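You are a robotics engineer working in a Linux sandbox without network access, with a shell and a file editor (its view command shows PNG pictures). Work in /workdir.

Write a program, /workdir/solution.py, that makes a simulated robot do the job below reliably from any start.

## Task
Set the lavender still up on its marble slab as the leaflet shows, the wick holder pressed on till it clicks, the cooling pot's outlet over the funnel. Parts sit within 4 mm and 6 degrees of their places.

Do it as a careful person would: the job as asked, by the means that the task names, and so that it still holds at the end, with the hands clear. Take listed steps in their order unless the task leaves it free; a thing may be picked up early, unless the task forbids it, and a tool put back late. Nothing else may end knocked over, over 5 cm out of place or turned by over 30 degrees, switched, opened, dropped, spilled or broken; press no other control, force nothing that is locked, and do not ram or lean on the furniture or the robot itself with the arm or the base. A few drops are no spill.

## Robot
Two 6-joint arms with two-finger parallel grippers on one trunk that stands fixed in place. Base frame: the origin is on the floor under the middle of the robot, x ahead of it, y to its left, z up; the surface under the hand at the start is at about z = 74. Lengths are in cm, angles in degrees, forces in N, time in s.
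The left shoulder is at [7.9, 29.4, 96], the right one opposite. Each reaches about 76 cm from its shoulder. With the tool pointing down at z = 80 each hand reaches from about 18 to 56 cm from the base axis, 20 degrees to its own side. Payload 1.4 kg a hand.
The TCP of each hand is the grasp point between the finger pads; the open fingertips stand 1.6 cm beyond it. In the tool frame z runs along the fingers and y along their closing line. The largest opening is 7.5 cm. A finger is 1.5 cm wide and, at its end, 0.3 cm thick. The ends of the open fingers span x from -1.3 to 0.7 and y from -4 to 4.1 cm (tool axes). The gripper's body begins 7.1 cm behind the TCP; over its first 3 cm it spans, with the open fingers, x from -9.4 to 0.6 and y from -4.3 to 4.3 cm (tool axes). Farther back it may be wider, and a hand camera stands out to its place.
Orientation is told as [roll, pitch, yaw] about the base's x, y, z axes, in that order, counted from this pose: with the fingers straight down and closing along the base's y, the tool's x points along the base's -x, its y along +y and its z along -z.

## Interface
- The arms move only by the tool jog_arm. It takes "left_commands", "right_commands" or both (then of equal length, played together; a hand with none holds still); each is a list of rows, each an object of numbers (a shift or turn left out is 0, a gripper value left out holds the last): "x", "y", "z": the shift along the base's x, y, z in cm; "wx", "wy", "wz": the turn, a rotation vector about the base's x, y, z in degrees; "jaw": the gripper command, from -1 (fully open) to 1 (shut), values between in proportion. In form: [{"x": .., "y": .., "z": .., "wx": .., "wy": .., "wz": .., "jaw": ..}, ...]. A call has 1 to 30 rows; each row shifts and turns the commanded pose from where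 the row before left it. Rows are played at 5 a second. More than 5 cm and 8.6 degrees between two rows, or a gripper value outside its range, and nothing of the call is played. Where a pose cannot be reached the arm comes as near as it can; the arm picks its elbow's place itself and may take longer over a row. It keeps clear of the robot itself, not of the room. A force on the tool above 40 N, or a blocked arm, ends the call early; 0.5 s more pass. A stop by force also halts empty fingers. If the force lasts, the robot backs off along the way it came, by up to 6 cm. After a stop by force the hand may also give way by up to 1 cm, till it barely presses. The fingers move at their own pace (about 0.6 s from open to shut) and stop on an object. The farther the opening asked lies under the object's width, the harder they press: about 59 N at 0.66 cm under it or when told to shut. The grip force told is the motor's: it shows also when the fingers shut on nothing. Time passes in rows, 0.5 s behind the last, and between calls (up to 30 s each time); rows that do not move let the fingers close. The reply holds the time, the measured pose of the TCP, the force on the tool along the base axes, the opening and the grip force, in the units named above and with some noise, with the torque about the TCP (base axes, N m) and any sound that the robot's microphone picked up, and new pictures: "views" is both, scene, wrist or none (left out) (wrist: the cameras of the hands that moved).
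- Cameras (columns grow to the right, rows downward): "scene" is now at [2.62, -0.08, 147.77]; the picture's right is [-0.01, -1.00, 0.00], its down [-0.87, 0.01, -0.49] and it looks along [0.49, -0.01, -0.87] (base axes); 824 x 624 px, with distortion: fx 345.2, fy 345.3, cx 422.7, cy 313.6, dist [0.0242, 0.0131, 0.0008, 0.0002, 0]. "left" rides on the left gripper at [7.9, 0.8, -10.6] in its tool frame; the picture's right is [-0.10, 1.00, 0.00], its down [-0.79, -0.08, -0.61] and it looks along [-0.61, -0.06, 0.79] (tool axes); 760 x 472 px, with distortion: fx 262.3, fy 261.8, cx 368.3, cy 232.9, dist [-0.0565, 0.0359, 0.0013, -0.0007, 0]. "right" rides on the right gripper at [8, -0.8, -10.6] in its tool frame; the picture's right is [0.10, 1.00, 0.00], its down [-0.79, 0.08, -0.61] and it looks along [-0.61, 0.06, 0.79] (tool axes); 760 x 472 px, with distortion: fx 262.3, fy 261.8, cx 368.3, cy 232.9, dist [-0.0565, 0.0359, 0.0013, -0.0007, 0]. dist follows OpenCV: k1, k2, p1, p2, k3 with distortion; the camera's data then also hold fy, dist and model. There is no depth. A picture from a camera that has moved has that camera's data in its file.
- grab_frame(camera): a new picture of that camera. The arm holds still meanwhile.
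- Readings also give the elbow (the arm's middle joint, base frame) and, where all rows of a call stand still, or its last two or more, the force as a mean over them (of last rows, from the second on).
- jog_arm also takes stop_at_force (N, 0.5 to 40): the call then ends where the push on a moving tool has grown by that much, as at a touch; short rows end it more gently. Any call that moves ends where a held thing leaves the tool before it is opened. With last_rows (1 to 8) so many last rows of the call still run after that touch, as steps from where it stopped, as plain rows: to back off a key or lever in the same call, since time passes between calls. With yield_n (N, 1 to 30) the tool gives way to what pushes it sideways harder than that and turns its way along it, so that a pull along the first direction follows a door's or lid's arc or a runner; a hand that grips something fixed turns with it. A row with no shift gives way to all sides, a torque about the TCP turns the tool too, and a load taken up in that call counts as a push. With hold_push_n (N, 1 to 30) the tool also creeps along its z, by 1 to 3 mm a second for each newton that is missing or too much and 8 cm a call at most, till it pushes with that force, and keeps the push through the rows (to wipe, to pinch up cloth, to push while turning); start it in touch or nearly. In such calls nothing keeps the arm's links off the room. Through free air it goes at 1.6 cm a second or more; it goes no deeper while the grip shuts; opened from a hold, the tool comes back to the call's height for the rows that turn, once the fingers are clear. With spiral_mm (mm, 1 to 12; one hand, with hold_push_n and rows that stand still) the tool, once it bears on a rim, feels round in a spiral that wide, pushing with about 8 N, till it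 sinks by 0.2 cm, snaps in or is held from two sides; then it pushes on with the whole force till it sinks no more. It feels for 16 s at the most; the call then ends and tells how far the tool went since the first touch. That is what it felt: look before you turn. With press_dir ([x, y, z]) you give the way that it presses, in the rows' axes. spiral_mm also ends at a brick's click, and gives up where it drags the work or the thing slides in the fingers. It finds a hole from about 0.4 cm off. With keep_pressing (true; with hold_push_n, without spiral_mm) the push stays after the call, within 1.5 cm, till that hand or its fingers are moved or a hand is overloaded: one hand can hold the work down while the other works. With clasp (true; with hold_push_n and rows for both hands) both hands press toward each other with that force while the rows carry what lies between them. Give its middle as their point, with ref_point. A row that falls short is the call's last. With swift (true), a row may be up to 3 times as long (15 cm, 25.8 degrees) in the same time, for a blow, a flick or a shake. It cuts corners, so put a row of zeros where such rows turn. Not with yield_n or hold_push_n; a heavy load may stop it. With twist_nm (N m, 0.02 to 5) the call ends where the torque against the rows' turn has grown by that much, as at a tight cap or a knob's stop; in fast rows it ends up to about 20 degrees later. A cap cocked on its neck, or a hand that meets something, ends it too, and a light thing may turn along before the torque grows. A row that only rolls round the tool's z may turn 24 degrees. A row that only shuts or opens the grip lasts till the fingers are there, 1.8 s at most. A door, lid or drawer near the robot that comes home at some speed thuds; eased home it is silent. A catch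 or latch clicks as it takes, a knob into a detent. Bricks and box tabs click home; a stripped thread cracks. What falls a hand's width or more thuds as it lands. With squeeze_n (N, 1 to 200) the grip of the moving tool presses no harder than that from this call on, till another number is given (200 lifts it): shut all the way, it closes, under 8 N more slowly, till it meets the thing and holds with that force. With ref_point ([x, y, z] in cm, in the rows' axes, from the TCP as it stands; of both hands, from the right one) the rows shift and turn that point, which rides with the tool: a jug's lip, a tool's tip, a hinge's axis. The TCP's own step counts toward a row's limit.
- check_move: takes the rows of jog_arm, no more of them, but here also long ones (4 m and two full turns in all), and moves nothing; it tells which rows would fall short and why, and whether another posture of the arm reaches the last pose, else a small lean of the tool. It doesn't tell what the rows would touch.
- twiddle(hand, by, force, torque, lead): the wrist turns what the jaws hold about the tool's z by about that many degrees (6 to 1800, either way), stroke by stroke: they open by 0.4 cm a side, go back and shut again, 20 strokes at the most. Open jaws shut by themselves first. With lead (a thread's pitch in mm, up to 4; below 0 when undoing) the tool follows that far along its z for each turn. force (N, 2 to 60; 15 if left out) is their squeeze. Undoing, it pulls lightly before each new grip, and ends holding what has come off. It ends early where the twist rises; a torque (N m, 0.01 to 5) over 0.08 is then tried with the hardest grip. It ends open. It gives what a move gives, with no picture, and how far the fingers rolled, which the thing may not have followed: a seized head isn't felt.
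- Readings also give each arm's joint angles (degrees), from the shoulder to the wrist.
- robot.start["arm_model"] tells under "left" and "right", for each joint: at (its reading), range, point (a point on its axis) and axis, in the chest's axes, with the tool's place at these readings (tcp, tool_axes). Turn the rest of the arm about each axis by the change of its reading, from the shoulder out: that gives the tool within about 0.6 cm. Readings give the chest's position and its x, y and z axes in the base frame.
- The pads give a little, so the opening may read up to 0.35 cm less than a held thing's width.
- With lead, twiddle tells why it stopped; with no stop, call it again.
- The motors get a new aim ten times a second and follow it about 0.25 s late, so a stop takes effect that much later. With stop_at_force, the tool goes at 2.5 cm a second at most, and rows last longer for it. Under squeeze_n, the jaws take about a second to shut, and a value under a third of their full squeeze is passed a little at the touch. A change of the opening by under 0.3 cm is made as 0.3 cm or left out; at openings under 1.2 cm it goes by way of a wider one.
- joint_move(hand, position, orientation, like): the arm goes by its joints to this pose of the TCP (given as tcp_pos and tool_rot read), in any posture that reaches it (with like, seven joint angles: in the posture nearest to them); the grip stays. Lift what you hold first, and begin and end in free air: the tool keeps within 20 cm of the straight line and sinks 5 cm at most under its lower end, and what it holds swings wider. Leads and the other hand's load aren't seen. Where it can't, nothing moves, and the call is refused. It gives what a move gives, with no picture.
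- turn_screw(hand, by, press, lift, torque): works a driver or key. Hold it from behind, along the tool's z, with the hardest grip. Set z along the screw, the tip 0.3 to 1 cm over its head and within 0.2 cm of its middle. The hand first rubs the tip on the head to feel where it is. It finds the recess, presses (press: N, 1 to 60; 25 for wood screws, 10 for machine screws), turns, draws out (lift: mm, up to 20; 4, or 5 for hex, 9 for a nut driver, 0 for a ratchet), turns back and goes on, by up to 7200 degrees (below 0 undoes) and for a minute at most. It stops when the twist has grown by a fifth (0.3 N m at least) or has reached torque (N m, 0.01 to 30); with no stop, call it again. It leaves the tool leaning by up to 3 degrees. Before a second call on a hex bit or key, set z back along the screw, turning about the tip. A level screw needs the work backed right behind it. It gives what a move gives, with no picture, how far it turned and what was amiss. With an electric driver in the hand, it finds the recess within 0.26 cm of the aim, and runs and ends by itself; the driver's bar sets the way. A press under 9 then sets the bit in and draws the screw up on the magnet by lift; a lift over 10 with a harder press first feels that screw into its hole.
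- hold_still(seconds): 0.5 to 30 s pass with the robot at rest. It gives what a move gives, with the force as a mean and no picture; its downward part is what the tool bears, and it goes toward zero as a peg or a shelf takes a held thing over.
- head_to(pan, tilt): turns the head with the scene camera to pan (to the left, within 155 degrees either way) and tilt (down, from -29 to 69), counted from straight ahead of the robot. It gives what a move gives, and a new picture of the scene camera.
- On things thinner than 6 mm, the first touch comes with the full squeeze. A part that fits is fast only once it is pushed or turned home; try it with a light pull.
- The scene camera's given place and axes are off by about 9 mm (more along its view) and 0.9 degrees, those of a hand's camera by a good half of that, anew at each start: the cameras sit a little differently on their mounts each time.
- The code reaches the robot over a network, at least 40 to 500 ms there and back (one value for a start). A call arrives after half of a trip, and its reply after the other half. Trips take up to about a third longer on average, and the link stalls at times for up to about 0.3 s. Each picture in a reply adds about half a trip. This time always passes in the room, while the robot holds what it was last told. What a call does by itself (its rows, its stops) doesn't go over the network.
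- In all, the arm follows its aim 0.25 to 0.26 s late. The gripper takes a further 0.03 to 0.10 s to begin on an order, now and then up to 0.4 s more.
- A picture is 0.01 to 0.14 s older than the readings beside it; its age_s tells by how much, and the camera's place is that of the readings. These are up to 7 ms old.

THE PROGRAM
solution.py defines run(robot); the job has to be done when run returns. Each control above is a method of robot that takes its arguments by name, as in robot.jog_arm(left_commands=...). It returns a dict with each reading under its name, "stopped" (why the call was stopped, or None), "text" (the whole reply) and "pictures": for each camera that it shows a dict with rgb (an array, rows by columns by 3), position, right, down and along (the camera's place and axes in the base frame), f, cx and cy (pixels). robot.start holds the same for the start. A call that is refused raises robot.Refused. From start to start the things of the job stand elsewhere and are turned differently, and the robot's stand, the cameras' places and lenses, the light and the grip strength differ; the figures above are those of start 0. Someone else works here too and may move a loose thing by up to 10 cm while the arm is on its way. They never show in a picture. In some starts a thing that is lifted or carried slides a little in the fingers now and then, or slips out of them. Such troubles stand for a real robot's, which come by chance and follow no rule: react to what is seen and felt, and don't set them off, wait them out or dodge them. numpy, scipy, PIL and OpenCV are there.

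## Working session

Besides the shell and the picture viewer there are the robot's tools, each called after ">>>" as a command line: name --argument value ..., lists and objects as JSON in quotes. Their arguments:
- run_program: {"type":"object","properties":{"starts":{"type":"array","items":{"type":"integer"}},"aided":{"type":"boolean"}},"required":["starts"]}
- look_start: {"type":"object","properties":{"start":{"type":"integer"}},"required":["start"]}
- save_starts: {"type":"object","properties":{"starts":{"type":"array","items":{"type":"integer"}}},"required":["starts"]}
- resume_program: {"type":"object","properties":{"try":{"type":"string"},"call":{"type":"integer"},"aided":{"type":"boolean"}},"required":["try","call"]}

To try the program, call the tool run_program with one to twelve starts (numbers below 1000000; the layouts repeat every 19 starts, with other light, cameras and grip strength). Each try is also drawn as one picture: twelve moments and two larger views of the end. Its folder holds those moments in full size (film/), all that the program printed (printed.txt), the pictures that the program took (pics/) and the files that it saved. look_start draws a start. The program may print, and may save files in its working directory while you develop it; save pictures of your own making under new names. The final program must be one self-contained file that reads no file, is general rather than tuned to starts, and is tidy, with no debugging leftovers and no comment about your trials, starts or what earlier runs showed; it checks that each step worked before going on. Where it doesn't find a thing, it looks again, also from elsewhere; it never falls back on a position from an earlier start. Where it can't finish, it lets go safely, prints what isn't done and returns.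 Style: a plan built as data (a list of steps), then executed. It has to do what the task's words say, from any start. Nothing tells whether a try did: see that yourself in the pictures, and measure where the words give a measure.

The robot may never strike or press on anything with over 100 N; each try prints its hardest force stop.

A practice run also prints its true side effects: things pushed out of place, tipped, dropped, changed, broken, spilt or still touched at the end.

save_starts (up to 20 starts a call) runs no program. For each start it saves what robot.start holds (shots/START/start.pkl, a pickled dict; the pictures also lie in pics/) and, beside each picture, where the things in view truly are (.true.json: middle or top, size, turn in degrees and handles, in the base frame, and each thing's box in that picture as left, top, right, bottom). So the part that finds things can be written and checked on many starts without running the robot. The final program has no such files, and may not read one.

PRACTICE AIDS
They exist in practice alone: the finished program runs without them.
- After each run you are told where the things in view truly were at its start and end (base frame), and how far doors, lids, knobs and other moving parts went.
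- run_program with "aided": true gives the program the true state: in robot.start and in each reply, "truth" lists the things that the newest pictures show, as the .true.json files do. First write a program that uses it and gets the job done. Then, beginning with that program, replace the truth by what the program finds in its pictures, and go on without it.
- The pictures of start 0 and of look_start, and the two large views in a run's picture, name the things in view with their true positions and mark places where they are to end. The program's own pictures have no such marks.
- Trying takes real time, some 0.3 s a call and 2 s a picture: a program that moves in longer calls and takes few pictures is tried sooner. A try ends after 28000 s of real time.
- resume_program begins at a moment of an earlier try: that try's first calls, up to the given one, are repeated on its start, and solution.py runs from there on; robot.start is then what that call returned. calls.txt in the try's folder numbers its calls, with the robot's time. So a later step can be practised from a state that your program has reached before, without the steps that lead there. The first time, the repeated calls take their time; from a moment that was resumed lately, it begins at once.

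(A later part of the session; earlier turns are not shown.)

```bash
cd /workdir/dev && cat src/50_belief.py src/55_scene.py src/60_control.py
```

```text
# ------------------------------------------------------------------------------------- belief

def spreads(shift, turn):
    """A covariance from deviations in cm and degrees, each given for all three axes or for each."""
    return np.diag(np.r_[np.broadcast_to(shift, 3), np.radians(np.broadcast_to(turn, 3))] ** 2)


# An arm's errors: joint offsets, flex under its weight, backlash, base shift, and the slack that is left.
OFFSETS, FLEX, BACKLASH, BASE, SLACK = slice(0, 6), slice(6, 12), slice(12, 18), slice(18, 21), slice(21, 27)
SLACK_SPREAD = spreads(0.1, 0.18)
ARM_SPREAD = block_diag(np.diag(np.r_[[2.2] * 6, 0.01, 0.15, 0.15, 0.4, 0.4, 0.4, [0.12] * 6, 0.2, 0.2, 0.3] ** 2),
                        SLACK_SPREAD)


class Belief:
    """A Kalman filter over the errors of both arms and the poses of cameras and things.

    A camera or thing either stands in the room or rides with a hand; its pose and its errors
    are then kept in that hand's tool frame.
    """

    def __init__(self):
        self.covariance, self.slots = np.zeros((0, 0)), {}
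        self.errors, self.postures, self.frames, self.carriers = {}, {}, {}, {}
        for hand in SIDES:
            self.errors[hand] = np.zeros(len(ARM_SPREAD))
            self.postures[hand] = STRAIGHT_AHEAD, np.zeros(6)
            self.open(hand, ARM_SPREAD)
            self.put(hand + " camera", MOUNTS[hand], spreads((0.35, 0.35, 0.45), 0.35), hand)

    def open(self, name, spread):
        """Starts the errors of something afresh."""
        if name not in self.slots:
            self.slots[name] = slice(len(self.covariance), len(self.covariance) + len(spread))
            self.covariance = np.pad(self.covariance, (0, len(spread)))
        slot = self.slots[name]
        self.covariance[slot], self.covariance[:, slot] = 0, 0
        self.covariance[slot, slot] = spread

    def put(self, name, frame, spread, carrier=None):
        self.frames[name], self.carriers[name] = frame, carrier
        self.open(name, spread)

    def doubt(self, name, spread):
        self.covariance[self.slots[name], self.slots[name]] += spread

    def moved(self, hand, joints, sense):
        """Takes a new reading of an arm; its slack is forgotten as the posture changes."""
        kept = np.exp(-norm(joints - self.postures[hand][0]) / 25)
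        self.postures[hand] = joints, sense
        slot = np.arange(len(self.covariance))[self.slots[hand]][SLACK]
        self.errors[hand][SLACK] *= kept
        self.covariance[slot] *= kept
        self.covariance[:, slot] *= kept
        self.covariance[np.ix_(slot, slot)] += (1 - kept ** 2) * SLACK_SPREAD

    def bias(self, hand, joints):
        """By how much the joints truly stand off their readings."""
        errors = self.errors[hand]
        return errors[OFFSETS] + errors[FLEX] * LINKAGES[hand].weight_moments(joints)

    def tool(self, hand, joints):
        """The true pose of a tool at these readings."""
        errors, sense = self.errors[hand], self.postures[hand][1]
        tool = LINKAGES[hand].tool(joints + self.bias(hand, joints) + errors[BACKLASH] * sense)
        return nudged(tool, errors[SLACK] + np.r_[errors[BASE], 0, 0, 0])

    def posture(self, hand, tool):
        """The readings at which a tool truly has this pose; NaN where there are none."""
        linkage = LINKAGES[hand]
        joints = linkage.solve(tool) - self.bias(hand, self.postures[hand][0])
        for _ in range(3):
            if np.isfinite(joints).all():
                joints = joints + np.linalg.solve(linkage.jacobian(joints + self.bias(hand, joints), tool[:3, 3]),
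                                                  motion_between(self.tool(hand, joints), tool))
        return joints

    def locate(self, name):
        """The pose of something in the room, and how it depends on the filter's errors."""
        slopes = np.zeros((6, len(self.covariance)))
        if name in SIDES:
            (joints, sense), linkage = self.postures[name], LINKAGES[name]
            tool = self.tool(name, joints)
            turning = linkage.jacobian(joints + self.bias(name, joints), tool[:3, 3])
            slopes[:, self.slots[name]] = np.c_[turning, turning * linkage.weight_moments(joints), turning * sense,
                                                np.eye(6, 3), np.eye(6)]
            return tool, slopes
        base = np.eye(4)
        if self.carriers[name]:
            base, slopes = self.locate(self.carriers[name])
            slopes = carried(base[:3, :3] @ self.frames[name][:3, 3]) @ slopes
        slopes[:, self.slots[name]] = block_diag(base[:3, :3], base[:3, :3])
        return base @ self.frames[name], slopes

    def frame(self, name):
        return self.locate(name)[0]

    def against(self, name, other):
        """The pose of something, and how the errors move it as seen from something else."""
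        (frame, slopes), (base, base_slopes) = self.locate(name), self.locate(other)
        return frame, slopes - carried(frame[:3, 3] - base[:3, 3]) @ base_slopes

    def hand_over(self, name, carrier):
        """Lets a thing ride with a hand from now on, or stand in the room."""
        frame, slopes = self.against(name, carrier) if carrier else self.locate(name)
        back = np.linalg.inv(self.frame(carrier)) if carrier else np.eye(4)
        change = np.eye(len(self.covariance))
        change[self.slots[name]] = block_diag(back[:3, :3], back[:3, :3]) @ slopes
        self.covariance = change @ self.covariance @ change.T
        self.frames[name], self.carriers[name] = back @ frame, carrier

    def learn(self, slopes, information, vector):
        """Takes in evidence, in information form, about the quantities slopes @ errors."""
        shared = self.covariance @ slopes.T
        gain = shared @ np.linalg.inv(np.eye(len(slopes)) + information @ slopes @ shared)
        self.covariance -= gain @ information @ shared.T
        self.covariance = (self.covariance + self.covariance.T) / 2
        correction = gain @ vector
        for name, slot in self.slots.items():
            if name in SIDES:
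                self.errors[name] += correction[slot]
            else:
                self.frames[name] = nudged(self.frames[name], correction[slot])

    def tie(self, name, other, frame, spread):
        """Takes in that a thing has this pose and is fixed to another, within a spread."""
        now, slopes = self.against(name, other) if other else self.locate(name)
        information = np.linalg.inv(spread)
        self.learn(slopes, information, information @ motion_between(now, frame))


class Scene(Belief):
    """The belief, fed with pictures."""

    def __init__(self):
        super().__init__()
        self.openings = dict.fromkeys(SIDES, WIDEST)
        self.things = []

    def placed(self, *left_out):
        """The known things with their poses, as obstacles or as what blocks a view."""
        return [(KIT[name], self.frame(name)) for name in self.things if name not in left_out]

    def arm_spheres(self, hand):
        joints = self.postures[hand][0]
        return LINKAGES[hand].spheres(joints + self.bias(hand, joints), self.openings[hand])

    def view(self, camera, picture):
        """A picture with its camera's likely pose, and with the robot's own body masked."""
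        view = View(picture)
        view.eye = self.frame(camera)
        for hand in SIDES:
            if camera == hand + " camera":
                view.mask_fingers(self.frame(hand), self.openings[hand])
            else:
                view.mask_spheres(*self.arm_spheres(hand))
        return view

    def take(self, found, name, camera):
        frame, slopes = self.against(name, camera)
        self.learn(slopes, *found.evidence(frame))

    def see_fingers(self, hand, picture):
        camera, view = hand + " camera", View(picture)
        view.eye = self.frame(camera)
        view.tones = np.minimum(view.tones, np.percentile(view.tones[380:470, 300:440], 60) + 0.14)
        tool, slopes = self.against(hand, camera)
        found = fit(view, Fingers, tool, slopes @ self.covariance @ slopes.T)
        if found and found.quality > 0.4:
            self.take(found, hand, camera)
        return found

    def add(self, name, frame):
        """Notes a part that was found upright on the table."""
        self.put(name, frame, spreads((1.5, 1.5, 0.03), (0.1, 0.1, 4 if KIT[name].period else 0.1)))
        if name not in self.things:
            self.things.append(name)

    def slip(self, name, shift, turn):
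        """The spread of a held part's pose that comes of its sliding and turning between the pads."""
        lever = carried(self.frames[name][:3, 3] - PAD)
        return lever @ spreads(shift, turn) @ lever.T

    def try_fit(self, view, camera, name, doubt=np.zeros((6, 6))):
        """Fits one thing to a view; `doubt` widens the spread of its pose for this fit."""
        view.eye = self.frame(camera)
        frame, slopes = self.against(name, camera)
        own = slopes[:, self.slots[name]]
        spread = slopes @ self.covariance @ slopes.T + own @ doubt @ own.T
        return fit(view, KIT[name], frame, spread, self.placed(name))

    def see(self, view, camera, doubts=None):
        """Fits all things in a view, the plainest first, and returns their fits.

        A thing in `doubts` may have shifted by that much; it is fitted last, in both ways.
        """
        doubts, fits = doubts or {}, {}
        sizes = {name: KIT[name].radius / norm(apply(self.frame(name), KIT[name].middle)[0] - view.eye[:3, 3])
                 for name in self.things if name != "leaflet"}
        for name in sorted(sizes, key=lambda name: (name in doubts, -sizes[name])):
            if sizes[name] * view.focal[0] < 7 and camera != "head":
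                continue
            found = self.try_fit(view, camera, name)
            if name in doubts:
                shifted = self.try_fit(view, camera, name, doubts[name])
                if shifted and shifted.convincing and (not found or shifted.quality > found.quality + 0.05
                                                           or found.surprise > 16):
                    self.doubt(name, doubts[name])
                    found = shifted
            if found:
                fits[name] = found
                if found.quality > 0.3 and found.surprise < 30:
                    self.take(found, name, camera)
        return fits


# -------------------------------------------------------------------------------- arm control

FRICTION_LAG = np.array([0.37, 1.3, 1.1, 1.2, 0.97, 0.72])
LAG_MEMORY = np.array([0.1, 0.65, 0.25, 0.35, 0, 0])
SAG = np.array([0, -0.2, -0.15, -0.15, 0, 0])
JITTER = np.array([0.11, 0.2, 0.23, 0.24, 0.14, 0.13])
STIFFNESS = np.radians([80, 80, 80, 10, 10, 10])
ROW_KEYS = ("x", "y", "z", "wx", "wy", "wz")


class Arm:
    """Drives one arm to joint readings, leading each joint by the lag of its friction and its load."""

    def __init__(self, robot, scene, hand):
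        self.robot, self.scene, self.hand, self.linkage = robot, scene, hand, LINKAGES[hand]
        self.sense, self.lag = np.zeros(6), FRICTION_LAG
        self.read(robot.start)
        self.command, self.in_step = self.joints, False
        self.bear(0)

    @property
    def tool(self):
        return self.scene.frame(self.hand)

    def bear(self, load, point=PAD, doubt=0.0):
        """Sets the weight in N that hangs on a point of the tool; below 0, the tool presses down.

        While there is doubt about it, it is learned from how far the moves fall short.
        """
        self.load, self.load_point, self.load_variance = load, point, doubt ** 2

    def give(self, joints):
        """The degrees by which each joint has to be led for each newton of load."""
        point = apply(self.linkage.tool(joints), self.load_point)[0]
        return np.degrees(self.linkage.jacobian(joints, point)[2]) / 100 / STIFFNESS

    def read(self, reply):
        axes = Rotation.from_euler("xyz", reply[self.hand + "_tool_rot"], degrees=True).as_matrix()
        self.joints = self.linkage.solve(pose(reply[self.hand + "_tcp_pos"], axes @ POINTING_DOWN))
        self.reply, self.opening = reply, reply[self.hand + "_gripper_width"]
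        self.scene.moved(self.hand, self.joints, self.sense)
        self.scene.openings[self.hand] = self.opening

    def jog(self, rows, **options):
        self.read(self.robot.jog_arm(**{self.hand + "_commands": rows}, **options))
        if self.reply["stopped"]:
            self.command, self.in_step = self.joints, False
            raise Trouble(f"the {self.hand} arm was stopped: {self.reply['stopped']}")

    def catch_up(self):
        """Makes the commanded pose known again after the robot has changed it by itself."""
        tool = self.linkage.tool(self.joints)
        turn = Rotation.from_matrix(tool[:3, :3] @ POINTING_DOWN).as_euler("xyz", degrees=True)
        self.command, self.in_step = self.joints, True
        self.read(self.robot.joint_move(hand=self.hand, position=tool[:3, 3].tolist(), orientation=turn.tolist(),
                                        like=np.insert(self.joints, 2, 0).tolist()))

    def set_opening(self, opening, **options):
        self.jog([{"jaw": jaw_for(opening)}], **options)

    def lead(self, posture, moving=True):
        """The command that brings the joints to a posture."""
        lead = SAG + self.load * self.give(posture) + self.sense * self.lag * np.where(moving, 1, 0.5)
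        return np.clip(posture + lead, JOINT_LOW, JOINT_HIGH)

    def play(self, commands, opening=None, look=False):
        """Plays one row for each command, comes to rest and, if asked, takes a picture."""
        tools, rows = self.linkage.tool(np.array([self.command, *commands])), []
        for start, end in zip(tools, tools[1:]):
            motion = motion_between(start, end) * np.repeat([1, np.degrees(1)], 3)
            count = int(max(norm(motion[:3]) / 4.9, norm(motion[3:]) / 8.4)) + 1
            rows += [dict(zip(ROW_KEYS, map(float, motion / count))) for _ in range(count)]
        rows += [{"z": 0.0}] * (1 + look)
        if opening is not None:
            rows[0]["jaw"] = jaw_for(opening)
        self.command = commands[-1]
        for begin in range(0, len(rows), 30):
            self.jog(rows[begin:begin + 30], **({"views": "wrist"} if look and begin + 30 >= len(rows) else {}))

    def push(self, posture, force, point):
        """Presses straight down with a point of the tool, on what it rests on in that posture."""
        self.bear(-force, point)
        self.play(np.linspace(self.command, self.lead(posture), 4)[1:])

    def follow(self, postures, **options):
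        """Goes through postures, one a row, and learns from how far the joints fall short."""
        moving = abs(postures - self.joints).max(0) > 0.04
        commands, last = [], self.joints
        for posture in postures:
            self.sense = np.clip(self.sense + (posture - last) / 0.05, -1, 1)
            commands.append(self.lead(posture, moving))
            last = posture
        self.play(commands, **options)
        slid, give = moving & (abs(self.sense) == 1), self.give(last)
        gain = self.load_variance * give * slid / (1.5 * JITTER) ** 2
        self.load += gain @ (last - self.joints) / (1 + gain @ give)
        self.load_variance /= 1 + gain @ give
        extra = (self.command - self.joints - SAG - self.load * give) * self.sense - FRICTION_LAG
        self.lag = np.where(slid, FRICTION_LAG + LAG_MEMORY * np.clip(extra, -0.5, 0.5), self.lag)

    def travel(self, waypoints, speed, **options):
        """Goes through postures, easing into and out of each."""
        postures = []
        for start, end in zip(waypoints, waypoints[1:]):
            tools = self.linkage.tool(np.linspace(start, end, 9))
            turn = Rotation.from_matrix(tools[1:, :3, :3] @ tools[:-1, :3, :3].swapaxes(1, 2)).magnitude()
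            steps = np.maximum(norm(np.diff(tools[:, :3, 3], axis=0)) / 4.4, np.degrees(turn) / 7.6)
            along = np.r_[0, np.cumsum(np.maximum(steps, abs(end - start).max() / 80) + 1e-9)] / speed
            strides = np.r_[0.5, np.ones(max(int(np.ceil(along[-1] - 1.4)), 0)), 0.65, 0.25]
            shares = np.interp(np.cumsum(strides) / strides.sum() * along[-1], along, np.linspace(0, 1, 9))
            postures += list(start + shares[:, None] * (end - start))
        self.follow(np.array(postures), **options)

    def posture(self, tool):
        joints = self.scene.posture(self.hand, tool)
        if joint_room(joints) < 0:
            raise Trouble(f"out of the {self.hand} arm's reach")
        return joints

    def glide(self, *tools, stride=1.3, **options):
        """Moves the tool along straight lines through poses, `stride` cm a row at most."""
        postures, start = [], self.linkage.tool(self.joints)
        for tool in tools:
            motion = motion_between(start, self.linkage.tool(self.posture(tool)))
            count = int(max(norm(motion[:3]) / stride, np.degrees(norm(motion[3:])) / 5)) + 1
            postures += [self.linkage.solve(nudged(start, motion * (k + 1) / count)) for k in range(count)]
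            start = nudged(start, motion)
        postures.insert(-1, 0.7 * postures[-1] + 0.3 * ([self.joints] + postures)[-2])
        self.follow(np.array(postures), **options)

    def trim(self, tool, point, weights, tolerance, tries=4):
        """Brings a point that rides with the tool to its goal, moving as few joints as will do.

        Each joint that moves adds its own jitter. Returns the weighted error that is left.
        """
        for attempt in range(tries + 1):
            now = self.tool @ pose(point)
            error = motion_between(now, tool @ pose(point)) * weights
            if norm(error) < tolerance or attempt == tries:
                break
            slopes = self.linkage.jacobian(self.joints, now[:3, 3]) * weights[:, None]
            used = np.array(list(product((0, 1), repeat=6)))
            steps = np.linalg.pinv(slopes * used[:, None]) @ error * used
            risk = norm(error - steps @ slopes.T) ** 2 + used @ (norm(slopes.T) * JITTER) ** 2
            if risk.argmin() == 0:
                break
            step = steps[risk.argmin()]
            step -= self.scene.errors[self.hand][BACKLASH] * (np.sign(step) - self.sense) * (step != 0)
            self.follow(self.joints + np.array([[0.6], [1]]) * step)
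        return norm(error)


def jaw_for(opening):
    return float(np.clip(1 - 2 * opening / WIDEST, -1, 1))
```

```bash
cd /workdir/dev && cat src/70_plan.py src/72_grips.py src/80_job.py
```

```text
# ----------------------------------------------------------------------------------- planning

FAR = 4.0
TRAVEL_GAP = 2.6
PACE = np.array([0.2, 0.2, 0.16, 0.13, 0.13, 0.13])
TRUNK = Part("black", [Block("black", (-12, -42, 70), (13, 42, 91)), Block("black", (-6, -7, 91), (7, 7, 155))])
PARKED = {hand: LINKAGES[hand].solve(pose((25, 48 * side, 100), aim(40.0 * side, 0.0))) for hand, side in SIDES.items()}
OTHER = {"left": "right", "right": "left"}


class Room:
    """What one arm has to keep clear of, with the opening and the load that it has."""

    def __init__(self, scene, hand, things, opening, load=np.zeros((0, 3)), other_posture=None):
        self.linkage, self.things, self.opening, self.load = LINKAGES[hand], things, opening, load
        self.bias = scene.bias(hand, scene.postures[hand][0])
        other = LINKAGES[OTHER[hand]]
        centres, radii = other.spheres(PARKED[OTHER[hand]] if other_posture is None else other_posture, WIDEST)
        self.other_arm = [(centre, radius + 2) for centre, radius in zip(centres, radii) if radius > 3]

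    def gaps(self, joints):
        """The spheres' centres at these readings, and how far each is from touching anything."""
        centres, radii = self.linkage.spheres(joints + self.bias, self.opening, self.load)
        points, size = centres.reshape(-1, 3), np.tile(radii, len(joints))
        gap = np.minimum(points[:, 2] - TABLE - size, FAR)
        for part, frame in self.things:
            near = norm(points - apply(frame, part.middle)) < part.radius + size + FAR
            if near.any():
                gap[near] = np.minimum(gap[near], part.distance(local(frame, points[near])) - size[near])
        for centre, radius in self.other_arm:
            gap = np.minimum(gap, norm(points - centre) - radius - size)
        gap = gap.reshape(centres.shape[:2])
        count = len(radii) - self.linkage.limb_count
        hand = centres[:, :count]
        own = [TRUNK.distance(hand.reshape(-1, 3)).reshape(-1, count)]
        own += [norm(hand - centres[:, k, None]) - radii[k] + 1 for k in range(count, count + 8)]
        gap[:, :count] = np.minimum(gap[:, :count], np.min(own, axis=0) - radii[:count])
        return centres, gap

    def awkwardness(self, tools, lifts):
        """How ill the arm is placed at tool poses and above them; infinite where it can't be there."""
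        joints = self.linkage.solve(raised(tools[..., None, :, :], np.array(lifts))) - self.bias
        spare = joint_room(joints).min(-1)
        cost = np.where(spare > 2.5, 3 * np.exp(-abs(spare) / 9), np.inf)
        within = np.isfinite(cost)
        if within.any():
            gaps = self.gaps(joints[within].reshape(-1, 6))[1].reshape(within.sum(), len(lifts), -1).min(1)
            fingers, rest = np.split(gaps, [2 * len(self.linkage.finger)], axis=1)
            blocked = (fingers.min(1) < 0.08) | (rest.min(1) < 0.4)
            cramped = 0.1 * np.exp(-abs(fingers) / 0.4).sum(1) + 5 * np.exp(-abs(rest.min(1)) / 1.1)
            cost[within] += np.where(blocked, np.inf, cramped)
        return cost

    def route(self, start, goal, random):
        """Waypoints from one posture to another by a lazily checked road map, and a safe speed."""
        ends = np.array([start, goal])
        end_centres, end_gaps = self.gaps(ends)

        def clear(postures):
            centres, gap = self.gaps(postures)
            away = norm(centres[:, None] - end_centres)
            return (gap >= np.minimum((end_gaps - 0.25 + 0.1 * margin * away).min(1), margin)).all(1)

        def passable(a, b):
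            return clear(np.linspace(a, b, int(abs(b - a) @ PACE * 2) + 3)[1:-1]).all()

        margin = TRAVEL_GAP
        if passable(start, goal):
            return ends, 1.0
        lifts = self.linkage.solve(raised(self.linkage.tool(ends)[:, None], np.array([3, 6, 10, 15, 21, 28])))
        for count, spread, margin in ((50, 0.6, TRAVEL_GAP), (160, 1.0, 1.9), (300, 1.5, 1.2)):
            strays = start + random.uniform(-0.1, 1.1, (count, 1)) * (goal - start)
            strays += spread * random.normal((0, -12, -5, 8, 0, 0), (14, 18, 20, 22, 14, 20), (count, 6))
            nodes = np.vstack([lifts.reshape(-1, 6), strays])
            nodes = nodes[joint_room(nodes) > 2]
            nodes = np.vstack([ends, nodes[clear(nodes)]])
            cost, checked = norm((nodes[:, None] - nodes) * PACE) + 1.0, set()
            cost[0, 1] = cost[1, 0] = np.inf
            for _ in range(120):
                length, before = dijkstra(cost, indices=0, return_predecessors=True)
                if np.isinf(length[1]):
                    break
                path = [1]
                while path[0] != 0:
                    path.insert(0, before[path[0]])
                for a, b in zip(path, path[1:]):
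                    if (a, b) not in checked and not passable(nodes[a], nodes[b]):
                        cost[a, b] = cost[b, a] = np.inf
                        break
                    checked.add((a, b))
                else:
                    return nodes[path], margin / TRAVEL_GAP
        raise Trouble("no free way for the arm")


AZIMUTHS = np.arange(0, 360, 10.0)
PITCHES = np.array([-30, -15, 0, 15, 25, 35, 42, 47, 50, 52, 54, 56, 58, 61, 65, 70, 75.0])
EASY = 4.5


@dataclass
class Transfer:
    """One way to take a part to a seat: the tool's pose in the part's frame, and the part's last yaw."""
    cost: float
    step: Step
    hand: str = ""
    grip: Grip = None
    tool: np.ndarray = None
    turn: float = 0.0

    @property
    def rise(self):
        """How far the hand goes straight up from the part to be clear of it."""
        return max(KIT[self.step.part].height - self.grip.tips + 2.5, 4.5)


def seat(scene, step, turn=0.0):
    """The pose that a part has when it sits in its seat, turned by that many degrees."""
    if not step.onto:
        return standing(step.seat, step.turn + turn)
    at = apply(scene.frame(step.onto), np.array(step.seat))[0]
    if step.also:
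        feet = KIT[step.part].feet
        span = (apply(scene.frame(step.also), KIT[step.also].height * UP)[0] - at) * (1, 1, 0)
        return standing(at + (span - unit(span) * feet[1, 0]) / 2, heading(span))
    base = scene.frame("pipe rest" if step.onto == "pipe rest" else "slab")
    return standing(at, heading(base[:3, 0]) + step.turn + turn)


def best_transfer(scene, step, start):
    """The least awkward way to take a part from a pose to its seat in one go."""
    part, goal, best = KIT[step.part], seat(scene, step), Transfer(np.inf, step)
    others, turns = scene.placed(step.part), np.arange(0, len(AZIMUTHS), max(part.period // 10, 1))
    for hand, grip in product(SIDES, part.grips):
        pitches = PITCHES[PITCHES <= grip.steepest]
        tools = grip.tools(*np.meshgrid(AZIMUTHS, pitches))
        rise = Transfer(0, step, grip=grip).rise
        taking = Room(scene, hand, others + [(part, start)], grip.opening).awkwardness(start @ tools, (0, 1.5, rise))
        if np.isinf(taking).all():
            continue
        lifts = (0, 1.5, max(step.approach, rise))
        giving = Room(scene, hand, others + [(part, goal)], grip.opening).awkwardness(goal @ tools, lifts)
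        cost = np.array([taking + np.roll(giving, -k, axis=1) for k in turns]) + (pitches[:, None] / 50) ** 2
        k, row, column = np.unravel_index(cost.argmin(), cost.shape)
        if cost.min() < best.cost:
            best = Transfer(cost.min(), step, hand, grip, tools[row, column], AZIMUTHS[turns[k]])
    return best


def stopovers(scene, step, random):
    """Places where a part can be put down to be gripped anew."""
    part, others = KIT[step.part], scene.placed(step.part)
    if step.part == "pipe":
        steps = [replace(PIPE_AT_REST, turn=turn) for turn in (20, -40, 40, -60, 60, -90, 90, 120, -120)]
    else:
        steps = [Step(step.part, "", (x, y, TABLE), 0.3, turn=turn)
                 for x, y, turn in random.uniform((33, -35, 0), (58, 35, 360), (150, 3))]
    for stop in steps:
        skin = apply(seat(scene, stop), part.skin)
        if all(other.distance(local(frame, skin)).min() > 2.5 for other, frame in others if other is not KIT.get(stop.onto)):
            yield stop


def next_transfer(scene, step, random):
    """Straight to the seat where that is easy, else to the best stopover on the way."""
    start = scene.frame(step.part)
    best = best_transfer(scene, step, start)
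    lowest = best.cost
    for stop in islice(stopovers(scene, step, random), 10):
        if lowest < EASY:
            break
        leg = best_transfer(scene, stop, start)
        if leg.cost + 0.7 < lowest:
            cost = max(leg.cost, best_transfer(scene, step, seat(scene, stop, leg.turn)).cost) + 0.7
            if cost < lowest:
                best, lowest = leg, cost
    if np.isinf(lowest):
        raise Trouble(f"no arm can take the {step.part} to its place")
    return best


# ------------------------------------------------------------------------------------ the job

# Tool poses from which the left hand surveys its side of the table: x, y, z, azimuth, pitch.
VANTAGES = [(38, 26, 101, -20, 10), (49, 40, 97, 35, 30), (43, 6, 99, -55, 35), (33, 22, 95, 25, -10)]
UNSEEN_TABLE = Part("table", [Block("table", (26, -60, TABLE), (90, 60, TABLE + 13)),
                              Block("table", (60, -45, TABLE), (90, 45, TABLE + 30))])
SHOVED = spreads((1.0, 1.0, 0), (0, 0, 0))
SETTLED = spreads(0.3, (5, 5, 2))
PATIENCE = 6


class Job:
    """Works through the plan with both arms, one at a time."""

    def __init__(self, robot):
        self.robot, self.scene, self.random = robot, Scene(), np.random.default_rng(0)
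        self.arms = {hand: Arm(robot, self.scene, hand) for hand in SIDES}
        self.missing, self.done = set(KIT), []

    # Moving about.

    def held(self, arm):
        return next((name for name in self.scene.things if self.scene.carriers[name] == arm.hand), None)

    def go(self, arm, posture, opening=None, look=False):
        """Takes an arm, with what it holds, to a posture along a free route."""
        if not arm.in_step:
            arm.catch_up()
        held = self.held(arm)
        load = apply(self.scene.frames[held], KIT[held].skin) if held else np.zeros((0, 3))
        things = self.scene.placed(held) if "leaflet" in self.scene.things else [(UNSEEN_TABLE, np.eye(4))]
        room = Room(self.scene, arm.hand, things, max(arm.opening, opening or 0), load, self.arms[OTHER[arm.hand]].joints)
        arm.travel(*room.route(arm.joints, posture, self.random), opening=opening, look=look)

    def park(self, arm):
        if abs(arm.joints - PARKED[arm.hand]).max() > 4:
            self.go(arm, PARKED[arm.hand])

    # Looking.

    def study(self, arm, doubts=None):
        """Learns from the picture that came with the arm's last move."""
        camera = arm.hand + " camera"
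        return self.scene.see(self.scene.view(camera, arm.reply["pictures"][arm.hand]), camera, doubts)

    def sight(self, arm, name, doubt):
        """Studies the last picture, which has to show the named part unless that is hidden."""
        found = self.study(arm, {name: doubt}).get(name)
        if found and not found.convincing:
            self.missing.add(name)
            raise Trouble(f"the {name} is not where it should be")

    def watch(self, arm):
        """Studies the last picture for how the held part lies in the fingers."""
        name = self.held(arm)
        self.scene.doubt(name, self.scene.slip(name, 0.03, (0.3, 0.5, 0.3)))
        self.study(arm, {name: self.scene.slip(name, (0.5, 0.08, 0.5), (1.5, 9, 2))})

    def search(self, camera, picture):
        """Looks all over a picture for the missing parts."""
        scene, view = self.scene, self.scene.view(camera, picture)
        known = {name: scene.frame(name) for name in scene.things if name not in self.missing}
        found = survey(view, [name for name in KIT if name in self.missing and name != "pipe"], known)
        if "pipe" in self.missing and "pipe rest" in {**known, **found}:
            found["pipe"] = {**known, **found}["pipe rest"] @ pose(PIPE_AT_REST.seat)
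        for name, frame in found.items():
            scene.add(name, frame)
        self.missing -= found.keys()
        scene.see(view, camera)

    def search_from_head(self):
        for arm in self.arms.values():
            self.park(arm)
        picture = self.robot.head_to(pan=0, tilt=57)["pictures"]["scene"]
        if "head" not in self.scene.frames:
            self.scene.put("head", View(picture).eye, spreads((0.7, 0.7, 0.9), 0.7))
        self.search("head", picture)

    def tour(self, arm):
        """Takes a hand to each of its vantages, and yields the pictures that it takes there."""
        side = SIDES[arm.hand]
        self.park(self.arms[OTHER[arm.hand]])
        for x, y, z, azimuth, pitch in VANTAGES:
            try:
                self.go(arm, arm.posture(pose((x, y * side, z), aim(float(azimuth * side), float(pitch)))), WIDEST, True)
            except Trouble:
                continue
            yield arm.reply["pictures"][arm.hand]

    def find_missing(self):
        """Looks for the missing parts with the head, and then from the hands' vantages."""
        self.search_from_head()
        for arm in self.arms.values():
            pictures = self.tour(arm)
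            while self.missing and (picture := next(pictures, None)):
                self.search(arm.hand + " camera", picture)
        if self.missing:
            raise Trouble("not found: " + ", ".join(sorted(self.missing)))

    def get_to_know(self):
        """Finds the parts, and the errors of each arm from how the table looks to its camera."""
        for arm in self.arms.values():
            self.scene.see_fingers(arm.hand, self.robot.start["pictures"][arm.hand])
        self.search_from_head()
        for arm in self.arms.values():
            for picture in self.tour(arm):
                self.scene.see_fingers(arm.hand, picture)
                self.search(arm.hand + " camera", picture)

    # Taking and giving.

    def pick(self, arm, transfer):
        name, grip, scene = transfer.step.part, transfer.grip, self.scene
        part, planned = KIT[name], scene.frame(name)

        def tool(lift):
            return raised(scene.frame(name) @ transfer.tool, lift)

        self.park(self.arms[OTHER[arm.hand]])
        self.go(arm, arm.posture(tool(transfer.rise)), grip.opening, look=True)
        self.sight(arm, name, SHOVED)
        if norm(apply(scene.frame(name), part.feet) - apply(planned, part.feet)).max() > 1:
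            raise Trouble(f"the {name} has been moved")
        arm.glide(tool(transfer.rise - 1), tool(0.7), look=True)
        self.sight(arm, name, SHOVED / 10)
        arm.glide(tool(0), stride=0.5)
        arm.trim(tool(0), PAD, np.array([1, 1, 0.8, 3, 3, 3]), 0.17, tries=2)
        arm.set_opening(0, squeeze_n=grip.squeeze)
        if not -0.5 < arm.opening - grip.width < 0.35:
            raise Trouble(f"the fingers did not close on the {name} as they should")
        scene.hand_over(name, arm.hand)
        scene.doubt(name, scene.slip(name, (0.05, 0.15, 0.05), (1.5, 1, 1.5)))
        arm.bear(part.weight, apply(scene.frames[name], part.middle)[0], doubt=0.4 + 0.2 * part.weight)
        arm.glide(raised(arm.tool, 1.2), raised(arm.tool, transfer.rise), look=True)
        self.watch(arm)

    def place(self, arm, transfer):
        step, scene = transfer.step, self.scene
        name, feet = step.part, KIT[step.part].feet
        weights = np.r_[1, 1, 0.45, 3, 3, 0.5 + 2.5 * bool(KIT[name].period)]
        weights[3:] += norm(feet[-1] - feet[0]) / 3

        def tool(lift):
            return raised(seat(scene, step, transfer.turn), lift) @ np.linalg.inv(scene.frames[name])

        def trim(lift, tolerance, tries):
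            return arm.trim(tool(lift), apply(scene.frames[name], feet).mean(0), weights, tolerance, tries)

        def height():
            return (apply(scene.frame(name), feet) - apply(seat(scene, step, transfer.turn), feet))[:, 2].max()

        self.go(arm, arm.posture(tool(step.approach)), look=True)
        self.watch(arm)
        for _ in range(3):
            arm.glide(tool(step.approach - 0.7), tool(step.depth + 0.6), look=True)
            arm.bear(arm.load, arm.load_point)
            self.watch(arm)
            trim(step.depth + 0.35, 0.11, 4)
            for lift in np.r_[np.arange(step.depth - 0.9, 0.8, -2.0), 0]:
                arm.glide(tool(lift), stride=0.5, look=lift == 0)
                if lift and height() > lift + 0.5:
                    break
                if lift:
                    trim(lift, 0.15, 2)
            else:
                self.watch(arm)
                if height() > 0.15:
                    arm.glide(tool(-0.15), stride=0.5)
                if height() < 0.27 + step.depth * step.clicks:
                    break
            arm.glide(raised(arm.tool, step.approach - 0.7 - height()))
        else:
            raise Trouble(f"the {name} does not go into its seat")
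        if step.clicks:
            self.press(arm, step)
        self.release(arm, transfer.grip.opening, transfer.rise)
        self.sight(arm, name, SETTLED)

    def press(self, arm, step):
        """Presses the held part down, ever harder, till it clicks; then takes the push back."""
        resting, point = arm.joints, self.scene.frames[step.part][:3, 3]
        home = raised(arm.tool, seat(self.scene, step)[2, 3] - self.scene.frame(step.part)[2, 3])
        with suppress(Trouble):
            for force in (8, 14, 19, 23, 27, 31, 35):
                arm.push(resting, force, point)
                if arm.reply.get("heard"):
                    break
        clicked = arm.reply.get("heard")
        arm.bear(0)
        arm.follow(np.array([arm.posture(home)] * 2))
        if not clicked:
            raise Trouble(f"the {step.part} did not click")

    def release(self, arm, opening, rise):
        """Lets the held part's weight rest on what is under it, opens and draws the hand up."""
        name = self.held(arm)
        self.scene.hand_over(name, None)
        self.scene.doubt(name, spreads(0.08, (1, 1, 0.5 * bool(KIT[name].period))))
        if arm.load > 0.5:
            arm.push(arm.joints, 0, arm.load_point)
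        arm.bear(0)
        arm.set_opening(opening)
        arm.glide(raised(arm.tool, rise), look=True)

    def sits_right(self, step):
        if step.part in self.missing:
            return False
        frame, goal, part = self.scene.frame(step.part), seat(self.scene, step), KIT[step.part]
        turn = wrapped(heading(frame[:3, 0]) - heading(goal[:3, 0]), part.period or 1)
        off = apply(frame, part.feet) - apply(goal, part.feet)
        return norm(off[:, :2]).max() < 0.38 and abs(off[:, 2]).max() < 0.3 and max(lean(frame), abs(turn)) < 5

    def recover(self, arm):
        """Leaves the hand empty and in free air."""
        name = self.held(arm)
        if name and arm.opening > min(grip.width for grip in KIT[name].grips) / 2:
            self.set_down(arm)
            return
        if name:
            fallen = self.scene.frame(name)
            self.scene.add(name, standing((*fallen[:2, 3], TABLE), heading(fallen[:3, 0])))
            self.missing.add(name)
        arm.bear(0)
        arm.set_opening(min(arm.opening + 1.5, WIDEST))
        arm.glide(raised(arm.tool, 5))

    def set_down(self, arm):
        raise Trouble("cannot set it down")

    def carry_out(self, step):
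        """Does one step of the plan, going on from wherever a mishap leaves its part."""
        for _ in range(PATIENCE):
            if self.missing:
                self.find_missing()
            transfer = next_transfer(self.scene, step, self.random)
            arm = self.arms[transfer.hand]
            try:
                self.pick(arm, transfer)
                self.place(arm, transfer)
            except Trouble as trouble:
                print(f"Trying again: {trouble}.")
                self.recover(arm)
            if self.sits_right(step):
                goal = standing(seat(self.scene, step)[:3, 3], heading(self.scene.frame(step.part)[:3, 0]))
                self.scene.tie(step.part, step.onto, goal, spreads((0.15, 0.15, 0.05), (0.5, 0.5, 10)))
                return
        raise Trouble(f"the {step.part} does not get to its place")


def run(robot):
    job = Job(robot)
    try:
        job.get_to_know()
        for step in PLAN:
            job.carry_out(step)
            job.done.append(step)
        for arm in job.arms.values():
            job.park(arm)
    except Trouble as trouble:
        print("Stopped:", trouble)
```

```bash
cd /workdir/dev && cat logger.py lg.py fake.py sv.py sz.py acc.py miss.py
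```

```text
"""dev wrapper: runs still.run and logs"""
import sys,os,time,pickle,copy,traceback,cv2,numpy as np
import still as S
from lay import NAMES
def run(robot):
    t0=time.time(); f=open('log.pkl','wb'); st={'truth':{}, 'n':0,'step':'','pic':None}
    def put(*e): pickle.dump(e,f); f.flush()
    def truth(r):
        T={NAMES[t['name']]:t for t in r.get('truth',None) or [] if t['name'] in NAMES}; st['truth']=T; return T
    class Spy:
        Refused=robot.Refused; start=robot.start
        def __getattr__(s,name):
            def call(**k):
                r=getattr(robot,name)(**k); st['n']+=1; st['time']=r.get('time')
                put('call',st['n'],st['step'],name,k,{a:b for a,b in r.items() if a not in('pictures','truth')},truth(r) if r.get('pictures') else None,time.time()-t0,sys._getframe(1).f_code.co_name,stack()); return r
            return call
    def stack(): return '/'.join(x.name for x in traceback.extract_stack() if x.filename.endswith('still.py') and x.name not in('run','jog','follow','play'))
    view,see,nt=S.Scene.view,S.Scene.see,S.next_transfer
    def view2(s,camera,picture): st['pic']=picture; return view(s,camera,picture)
    def see2(s,v,camera,doubts=None,*a,**k):
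        before=pickle.dumps(s); fits=see(s,v,camera,doubts,*a,**k); p=dict(st['pic']); p['rgb']=cv2.imencode('.png',p['rgb'])[1]
        put('see',st['n'],st['step'],camera,p,before,doubts,{n:(x.quality,x.surprise,x.outline.share) for n,x in fits.items()},{n:s.frame(n) for n in list(s.frames)+list(S.SIDES)},st['truth'],stack()); return fits
    def nt2(scene,step,*a,**k):
        st['step']=step.part; t=nt(scene,step,*a,**k); put('plan',st['n'],step.part,t); return t
    S.Scene.view,S.Scene.see,S.next_transfer=view2,see2,nt2
    fo=S.Arm.follow
    def fo2(a,postures,**k):
        q0,l0,lag=a.joints,a.load,a.lag; fo(a,postures,**k); put('follow',st['n'],st['step'],dict(h=a.hand,q0=q0,goal=postures[-1],q=a.joints,cmd=a.command,sense=a.sense,load0=l0,load=a.load,give=a.give(a.joints),lag=lag,stack=stack()))
    S.Arm.follow=fo2
    def pr(*a): put('print',st['n'],st['step'],' '.join(map(str,a))); print(f'[{st["n"]}]',*a)
    S.print=pr
    try: S.run(Spy())
    except Exception: print(traceback.format_exc())
    print('calls',st['n'],'sim',st.get('time'),'real',round(time.time()-t0))
from kitfit import *
import glob
def load(run):
    f=open(glob.glob(f'/workdir/runs/{run}/log.pkl')[0],'rb'); E=[]
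    while True:
        try: E.append(pickle.load(f))
        except Exception: return E
def pic(e):
    p=dict(e[4]); p['rgb']=cv2.imdecode(p['rgb'],1); return p
def centre(n,F):
    k=KIT[n]; c={'pot':(1.93,0,3.75),'pipe':(6.75,0,4.75),'pipe rest':(6.75,-2.5,3.24),'slab':(0,0,1)}.get(n,(0,0,k.height/2)); return apply(F,np.array(c,float))[0]
def world_yaw(E):
    """yaw of the belief's frame against the true one, from the parts at the first pick"""
    T={}
    for e in E:
        if e[0]=='see':
            T={**e[9],**T}; F=e[8]
            if e[2]=='wick holder': break
    N=[n for n in T if n in F and n not in('leaflet','burner','wick holder')]
    if len(N)<3: return np.eye(3)
    A=np.array([centre(n,F[n])[:2]@[1,1j] for n in N]); B=np.array([np.array(T[n]['centre'][:2])@[1,1j] for n in N])
    for _ in range(2):
        r=np.vdot(A-A.mean(),B-B.mean()); r/=abs(r); k=abs((A-A.mean())*r-B+B.mean())<1.5; A,B=(A[k],B[k]) if k.sum()>2 else (A,B)
    return about(UP,np.degrees(np.angle(r)))
def show(E,lo=0,hi=9999,calls=True):
    W=world_yaw(E)
    for e in E:
        if not lo<=e[1]<=hi: continue
        if e[0]=='call' and calls:
            _,n,step,name,k,r,T,rt,_,stack=e; h=k.get('hand') or ('left' if 'left_commands' in k else 'right'); rows=k.get(h+'_commands',[])
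            extra=[l for l in r['text'].split('\n') if not re.match(r'(time|left_|right_|chest|head pan|picture|left joints|right joints|stops so far)',l)]
            print(f'{n} t{r["time"]:.0f} r{rt:.0f} {stack.split("/",1)[-1]} {len(rows)}r',{a:b for a,b in k.items() if a in('hold_push_n','squeeze_n')} or '',np.array(r[h+'_tcp_pos']),'F',np.round(r[h+'_ft_force']),'w',r[h+'_gripper_width'],' '.join(extra)[:300])
        if e[0]=='see':
            _,n,step,cam,p,before,doubts,Q,F,T,stack=e; o=f'   see{n} '+' '.join(f'{a[:3]}{q*100:.0f}'+(f'/{s:.0f}' if s>6 else '') for a,(q,s,sh) in Q.items() if sh>.3 or a==step)
            st=next((s for s in PLAN if s.part==step),None)
            if st and step in T and step in F:
                ref=st.onto if st.onto in T and 'place' in stack else 'slab'
                if ref in T:
                    tr=np.array(T[step]['centre'])-T[ref]['centre']; es=W@(centre(step,F[step])-centre(ref,F[ref])); o+=f' | true-{ref[:3]} {tr} err {es-tr} tilt {T[step].get("tilt")}/{lean(F[step]):.1f}'
            print(o)
        if e[0]=='follow' and calls and e[3]['load']!=e[3]['load0']: print(f"   load {e[3]['load']:.2f}")
        if e[0]=='plan': t=e[3]; print(f'PLAN {e[2]} onto {t.step.onto} {t.hand} cost {t.cost:.1f} pitch {np.degrees(np.arccos(-t.tool[2,2])):.0f} turn {t.turn}')
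        if e[0]=='print': print('PRINT',e[3])
if __name__=='__main__':
    show(load(sys.argv[1]),*[int(a) for a in sys.argv[2:]])
"""offline stand-in: friction model, mocked vision"""
from feas import *
import feas, time, traceback
PIC={k:{a:b for a,b in p.items()} for k,p in pickle.load(open('../shots/0/start.pkl','rb'))['pictures'].items()}
class Fake:
    class Refused(Exception): pass
    def __init__(s,seed):
        s.rng=r=np.random.default_rng(seed); s.W=frames(L[seed%19]); st=pickle.load(open(f'../shots/{seed%19}/start.pkl','rb'))
        s.q={h:np.delete(st[h+'_joint angles'],2) for h in SIDES}; s.cmd={h:LINKAGES[h].tool(s.q[h]) for h in SIDES}; s.off={h:np.clip(r.normal(0,1.8,6),-4,4) for h in SIDES}
        s.mount={h:nudged(MOUNTS[h],r.normal(0,[.3]*3+[.003]*3)) for h in SIDES}; s.w={h:7.5 for h in SIDES}; s.held={h:None for h in SIDES}; s.t=0; s.pics=0; s.calls=0; s.low=(9,''); s.notes=[]
        s.head=View(PIC['scene']).eye; s.true_head=nudged(s.head,r.normal(0,[.5]*3+[.008]*3)); s.start=s.reply(SIDES)
    def tool(s,h): return LINKAGES[h].tool(s.q[h]+s.off[h])
    def reply(s,cams=()):
        s.calls+=1; s.t+=.7; R={'stopped':None,'text':'','time':s.t,'pictures':{}}
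        for h in SIDES:
            T=LINKAGES[h].tool(s.q[h]); R[h+'_tcp_pos']=T[:3,3].round(2); R[h+'_tool_rot']=Rotation.from_matrix(T[:3,:3]@POINTING_DOWN).as_euler('xyz',degrees=True).round(1); R[h+'_gripper_width']=s.w[h]
            if s.held[h]: s.W[s.held[h][0]]=s.tool(h)@s.held[h][1]
        for c in cams: s.pics+=1; R['pictures'][c]=dict(PIC[c],true=(s.true_head if c=='scene' else s.tool(c)@s.mount[c],dict(s.W),None if c=='scene' else s.tool(c)))
        return R
    def head_to(s,pan,tilt): return s.reply(['scene'])
    def hold_still(s,seconds): return s.reply()
    def joint_move(s,hand,position,orientation,like):
        s.cmd[hand]=pose(position,Rotation.from_euler('xyz',orientation,degrees=True).as_matrix()@POINTING_DOWN); return s.reply()
    def jog_arm(s,left_commands=None,right_commands=None,views=None,hold_push_n=None,**k):
        h='left' if left_commands else 'right'; rows=left_commands or right_commands; assert 1<=len(rows)<=30; lk=LINKAGES[h]; band=FRICTION_LAG+s.rng.normal(0,JITTER); path=[]
        for r in rows:
            m=np.array([r.get(a,0) for a in ROW_KEYS]); assert norm(m[:3])<=5 and norm(m[3:])<=8.6; s.cmd[h]=nudged(s.cmd[h],m*np.repeat([1,np.pi/180],3)); c=lk.solve(s.cmd[h])-SAG; s.t+=.2
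            if s.held[h] and np.isfinite(c).all(): c=c-KIT[s.held[h][0]].weight*np.degrees(lk.jacobian(c,apply(s.tool(h)@s.held[h][1],KIT[s.held[h][0]].middle)[0])[2])/100/STIFFNESS
            assert np.isfinite(c).all()
            s.q[h]=np.clip(s.q[h],c-band,c+band); path.append(s.q[h]+s.off[h])
            if 'jaw' in r: s.jaw(h,(1-r['jaw'])*3.75)
        hd=s.held[h]; sc=S.Scene(); room=Room(sc,h,[(KIT[n],F) for n,F in s.W.items() if not(hd and n==hd[0])],s.w[h],other_posture=s.q[OTHER[h]]); g=room.gaps(np.array(path))[1]
        if g.min()<s.low[0]: s.low=(round(g.min(),2),np.unravel_index(g.argmin(),g.shape)[1].item(),s.now)
        if hold_push_n and hd: s.q[h]=lk.solve(raised(s.tool(h),s.W['burner'][2,3]+2.4-(s.tool(h)@hd[1])[2,3]))-s.off[h]; R=s.reply([h] if views else ()); R['text']='sound: a click'; return R
        return s.reply([h] if views else ())
    def jaw(s,h,w):
        T=s.tool(h); s.t+=.5
        if w<.1 and not s.held[h]:
            for n,F in s.W.items():
                for g in KIT[n].grips:
                    p=local(F,apply(T,PAD+[0,-g.beside,0]))[0]
                    if norm(p[:2])<.6 and abs(p[2]-g.tips-.8)<.9:
                        rel=np.linalg.inv(T)@F; rel[1,3]-=local(T,apply(F,np.array([0,0,p[2]])))[0,1]+g.beside; s.held[h]=(n,rel); s.w[h]=g.width-.1; return
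        if s.held[h]:
            if w<s.w[h]: return
            n=s.held[h][0]; F=T@s.held[h][1]; s.held[h]=None; z=74; e=None
            for st in PLAN+[PIPE_AT_REST]:
                a=apply(s.W[st.onto],np.array(st.seat))[0]
                if st.part==n and norm(a-F[:3,3])<1.5: z=a[2]; e=F[:3,3]-a
            if e is None or norm(e[:2])>.2 or abs(e[2])>.3: s.notes.append(f'{n}:{e if e is None else e.round(2)}')
            s.W[n]=standing((*F[:2,3],z),heading(F[:3,0]))
        s.w[h]=w
    now=''
class MockView(View):
    def __init__(s,p):
        s.true=p.get('true'); s.rgb=p['rgb']; s.dist=np.array(p['dist'],float); s.focal=np.array([p['f'],p['fy']]); s.centre=np.array([p['cx'],p['cy']])
        s.eye=pose(p['position'],Rotation.from_matrix(np.array([p['right'],p['down'],p['along']]).T).as_matrix()); s.tones=np.ones((472,760,1),np.float32); s.free=np.pad(np.ones(np.subtract(s.rgb.shape[:2],6),np.uint8),3)
def mock_fit(view,part,expected,spread,others=()):
    eye,W,tool=view.true; F=tool if part is Fingers else W[next(n for n in KIT if KIT[n] is part)]; F=view.eye@np.linalg.inv(eye)@F
    if part is not Fingers and not part.period: F=F@standing((0,0,0),heading(local(F,expected[:3,0][None]+F[:3,3])[0]))
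    o=Outline(view,part,expected,others)
    if not o.enough: return None
    J=o.drawn(expected)[2]; info=(J.T*o.weights*.5)@J; K=np.linalg.inv(spread+np.diag(np.repeat([.02,.002],3)**2)); z=motion_between(expected,F)
    d=np.linalg.solve(info+K,info@z+J.T@(np.sqrt(o.weights*.5)*np.random.normal(0,.7,len(J)))); su=d@K@d
    return Fit(nudged(expected,d),info,K@d,.55 if su<40 else .1,su,o)
def mock_survey(view,names,known):
    eye,W,_=view.true; out={}
    for n in names:
        F=W[n]; m=apply(F,KIT[n].mark); p=view.pixels(apply(view.eye@np.linalg.inv(eye),m)); out[n]=pose(view.meeting(p,m[0,2])[0]-m[0])@F
    return out
def mock_push(a,posture,force,point): a.bear(-force,point); a.reply['heard']='snap'
S.Arm.push=mock_push
S.View=MockView; S.fit=mock_fit; S.survey=mock_survey; S.turned_right=lambda v,n,f:(f,0)
def one(seed):
    R=Fake(seed); t0=time.time(); out=[]; nt=S.next_transfer
    def spy(scene,step,*a,**k):
        R.now=step.part; t=nt(scene,step,*a,**k); out.append(f'{step.part[:2]}{"" if t.step==step else "*"}{t.hand[0]}{np.degrees(np.arccos(-t.tool[2,2])):.0f}'+(f'({t.cost:.0f})' if t.cost>3.5 else '')); return t
    S.next_transfer=spy; S.print=lambda *a:out.append('['+' '.join(map(str,a))+']')
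    try: S.run(R)
    except Exception: out.append(traceback.format_exc())
    S.next_transfer=nt
    return f'{seed} '+' '.join(out)+f' | sim {R.t:.0f} calls {R.calls} pics {R.pics} cpu {time.time()-t0:.0f} low {R.low}'
if __name__=='__main__':
    with Pool(2) as p:
        for r in p.imap(one,[int(a) for a in sys.argv[1:]]): print(r,flush=True)
from lg import *
def draw(e,names=None,crop=None,k=1.0):
    p=pic(e); v=View(p); F=e[8]; v.eye=F[e[3]]; im=(255*(p['rgb']/255)**.75).astype('uint8'); im=cv2.resize(im,None,fx=k,fy=k,interpolation=cv2.INTER_CUBIC)
    if e[3]!='head': h=e[3].split()[0]; v.mask_fingers(F[h],pickle.loads(e[5]).openings[h])
    for n in F:
        if n in KIT and (names is None or n in names):
            o=Outline(v,KIT[n],F[n],[(KIT[m],F[m]) for m in F if m in KIT and m!=n])
            if len(o.rows):
                for q in o.drawn(F[n])[0]: cv2.circle(im,tuple(int(x) for x in ((q+.5)*k-.5)*16),12,(0,255,0),-1,cv2.LINE_AA,4)
    if crop: im=im[int(crop[1]*k):int(crop[3]*k),int(crop[0]*k):int(crop[2]*k)]
    im=np.ascontiguousarray(im[::-1,::-1] if e[3]!='head' else im); cv2.putText(im,f'{e[1]} {e[2]}',(5,18),0,.55,(255,255,0),1); return im
if __name__=='__main__':
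    ims=[]; C={}
    for a in sys.argv[1:]:
        run,ns=a.split(':'); E=load(run)
        for n in ns.split(','):
            for e in E:
                if e[0]=='see' and e[1]==int(n.rstrip('wn')): ims.append(cv2.resize(draw(e,() if 'n' in n else None),(560,420),interpolation=cv2.INTER_AREA) if 'w' in n or e[3]=='head' else draw(e,() if 'n' in n else None,crop=(168,40,568,340),k=1.4))
    save('../pics/a.png',ims,3 if len(ims)>4 else 2)
from sv import *
def zoom(e,name,dots=True,n=370):
    sc=pickle.loads(e[5]); p=pic(e); v=View(p); F=e[8]; v.eye=F[e[3]]
    if e[3]!='head': h=e[3].split()[0]; v.mask_fingers(F[h],sc.openings[h])
    im=overlay(v,KIT[name],F[name],[(KIT[m],F[m]) for m in F if m in KIT and m!=name],n,dots); cv2.putText(im,f'{e[1]} {e[7].get(name,(0,))[0]:.2f}',(5,18),0,.55,(255,255,0),1); return im
if __name__=='__main__':
    ims=[]
    for a in sys.argv[2:]:
        run,ns=a.split(':'); E=load(run)
        for n in ns.split(','):
            ims+=[zoom(e,sys.argv[1],'n' not in n) for e in E if e[0]=='see' and e[1]==int(n.rstrip('n'))]
    save('../pics/a.png',ims,4)
from lg import *
def table(run):
    E=load(run); W=world_yaw(E); out={}
    for e in E:
        if e[0]=='see' and e[2] in e[9] and e[2] in e[8]:
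            n=e[2]; st=next(s for s in PLAN if s.part==n); F,T=e[8],e[9]; tag='/'.join(e[10].split('/')[1:3]); ref=st.onto if st.onto in T and 'place' in tag else 'slab'
            if ref not in T: continue
            err=W@(centre(n,F[n])-centre(ref,F[ref]))-np.array(T[n]['centre'])+T[ref]['centre']
            out.setdefault(n,[]).append((tag,err,e[7].get(n,(0,))[0],T[n]['tilt'],lean(F[n])))
    return out
if __name__=='__main__':
    R={r:table(r) for r in sys.argv[1:]}
    for st in PLAN:
        for r,t in R.items():
            if st.part in t: print(st.part[:5].ljust(5),r[-3:],' '.join(f"{tag[1]}{tag.split('/')[1][0]}{norm(e[:2])*10:.1f},{e[2]*10:+.1f}q{q*100:.0f}"+(f't{a}/{b:.0f}' if max(a,b)>2.5 else '') for tag,e,q,a,b in t[st.part][1:9]))
from lg import *
def rows(runs):
    for run in runs:
        for e in load(run):
            if e[0]=='follow':
                d=dict(e[3],run=run,n=e[1],step=e[2]); lk=LINKAGES[d['h']]; d['m']=d['goal']-d['q']; d['c']=motion_between(lk.tool(d['q']),lk.tool(d['goal']))[:3]; yield d
if __name__=='__main__':
    D=list(rows(sys.argv[1:]))
    for st in PLAN:
        print(st.part,KIT[st.part].weight,[[round(float(d['load']),2) for d in D if d['run']==r and d['step']==st.part and d['load']!=d['load0']][-1:] for r in sys.argv[1:]])
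    for d in D:
        if norm(d['c'])>.62 and 'press' not in d['stack']: print(d['run'][-2:],d['n'],d['step'][:5],d['stack'].split('/',1)[1][-22:],'c',d['c'],'m',d['m'],'dq',np.round(d['goal']-d['q0']),'q',np.round(d['q']))
```

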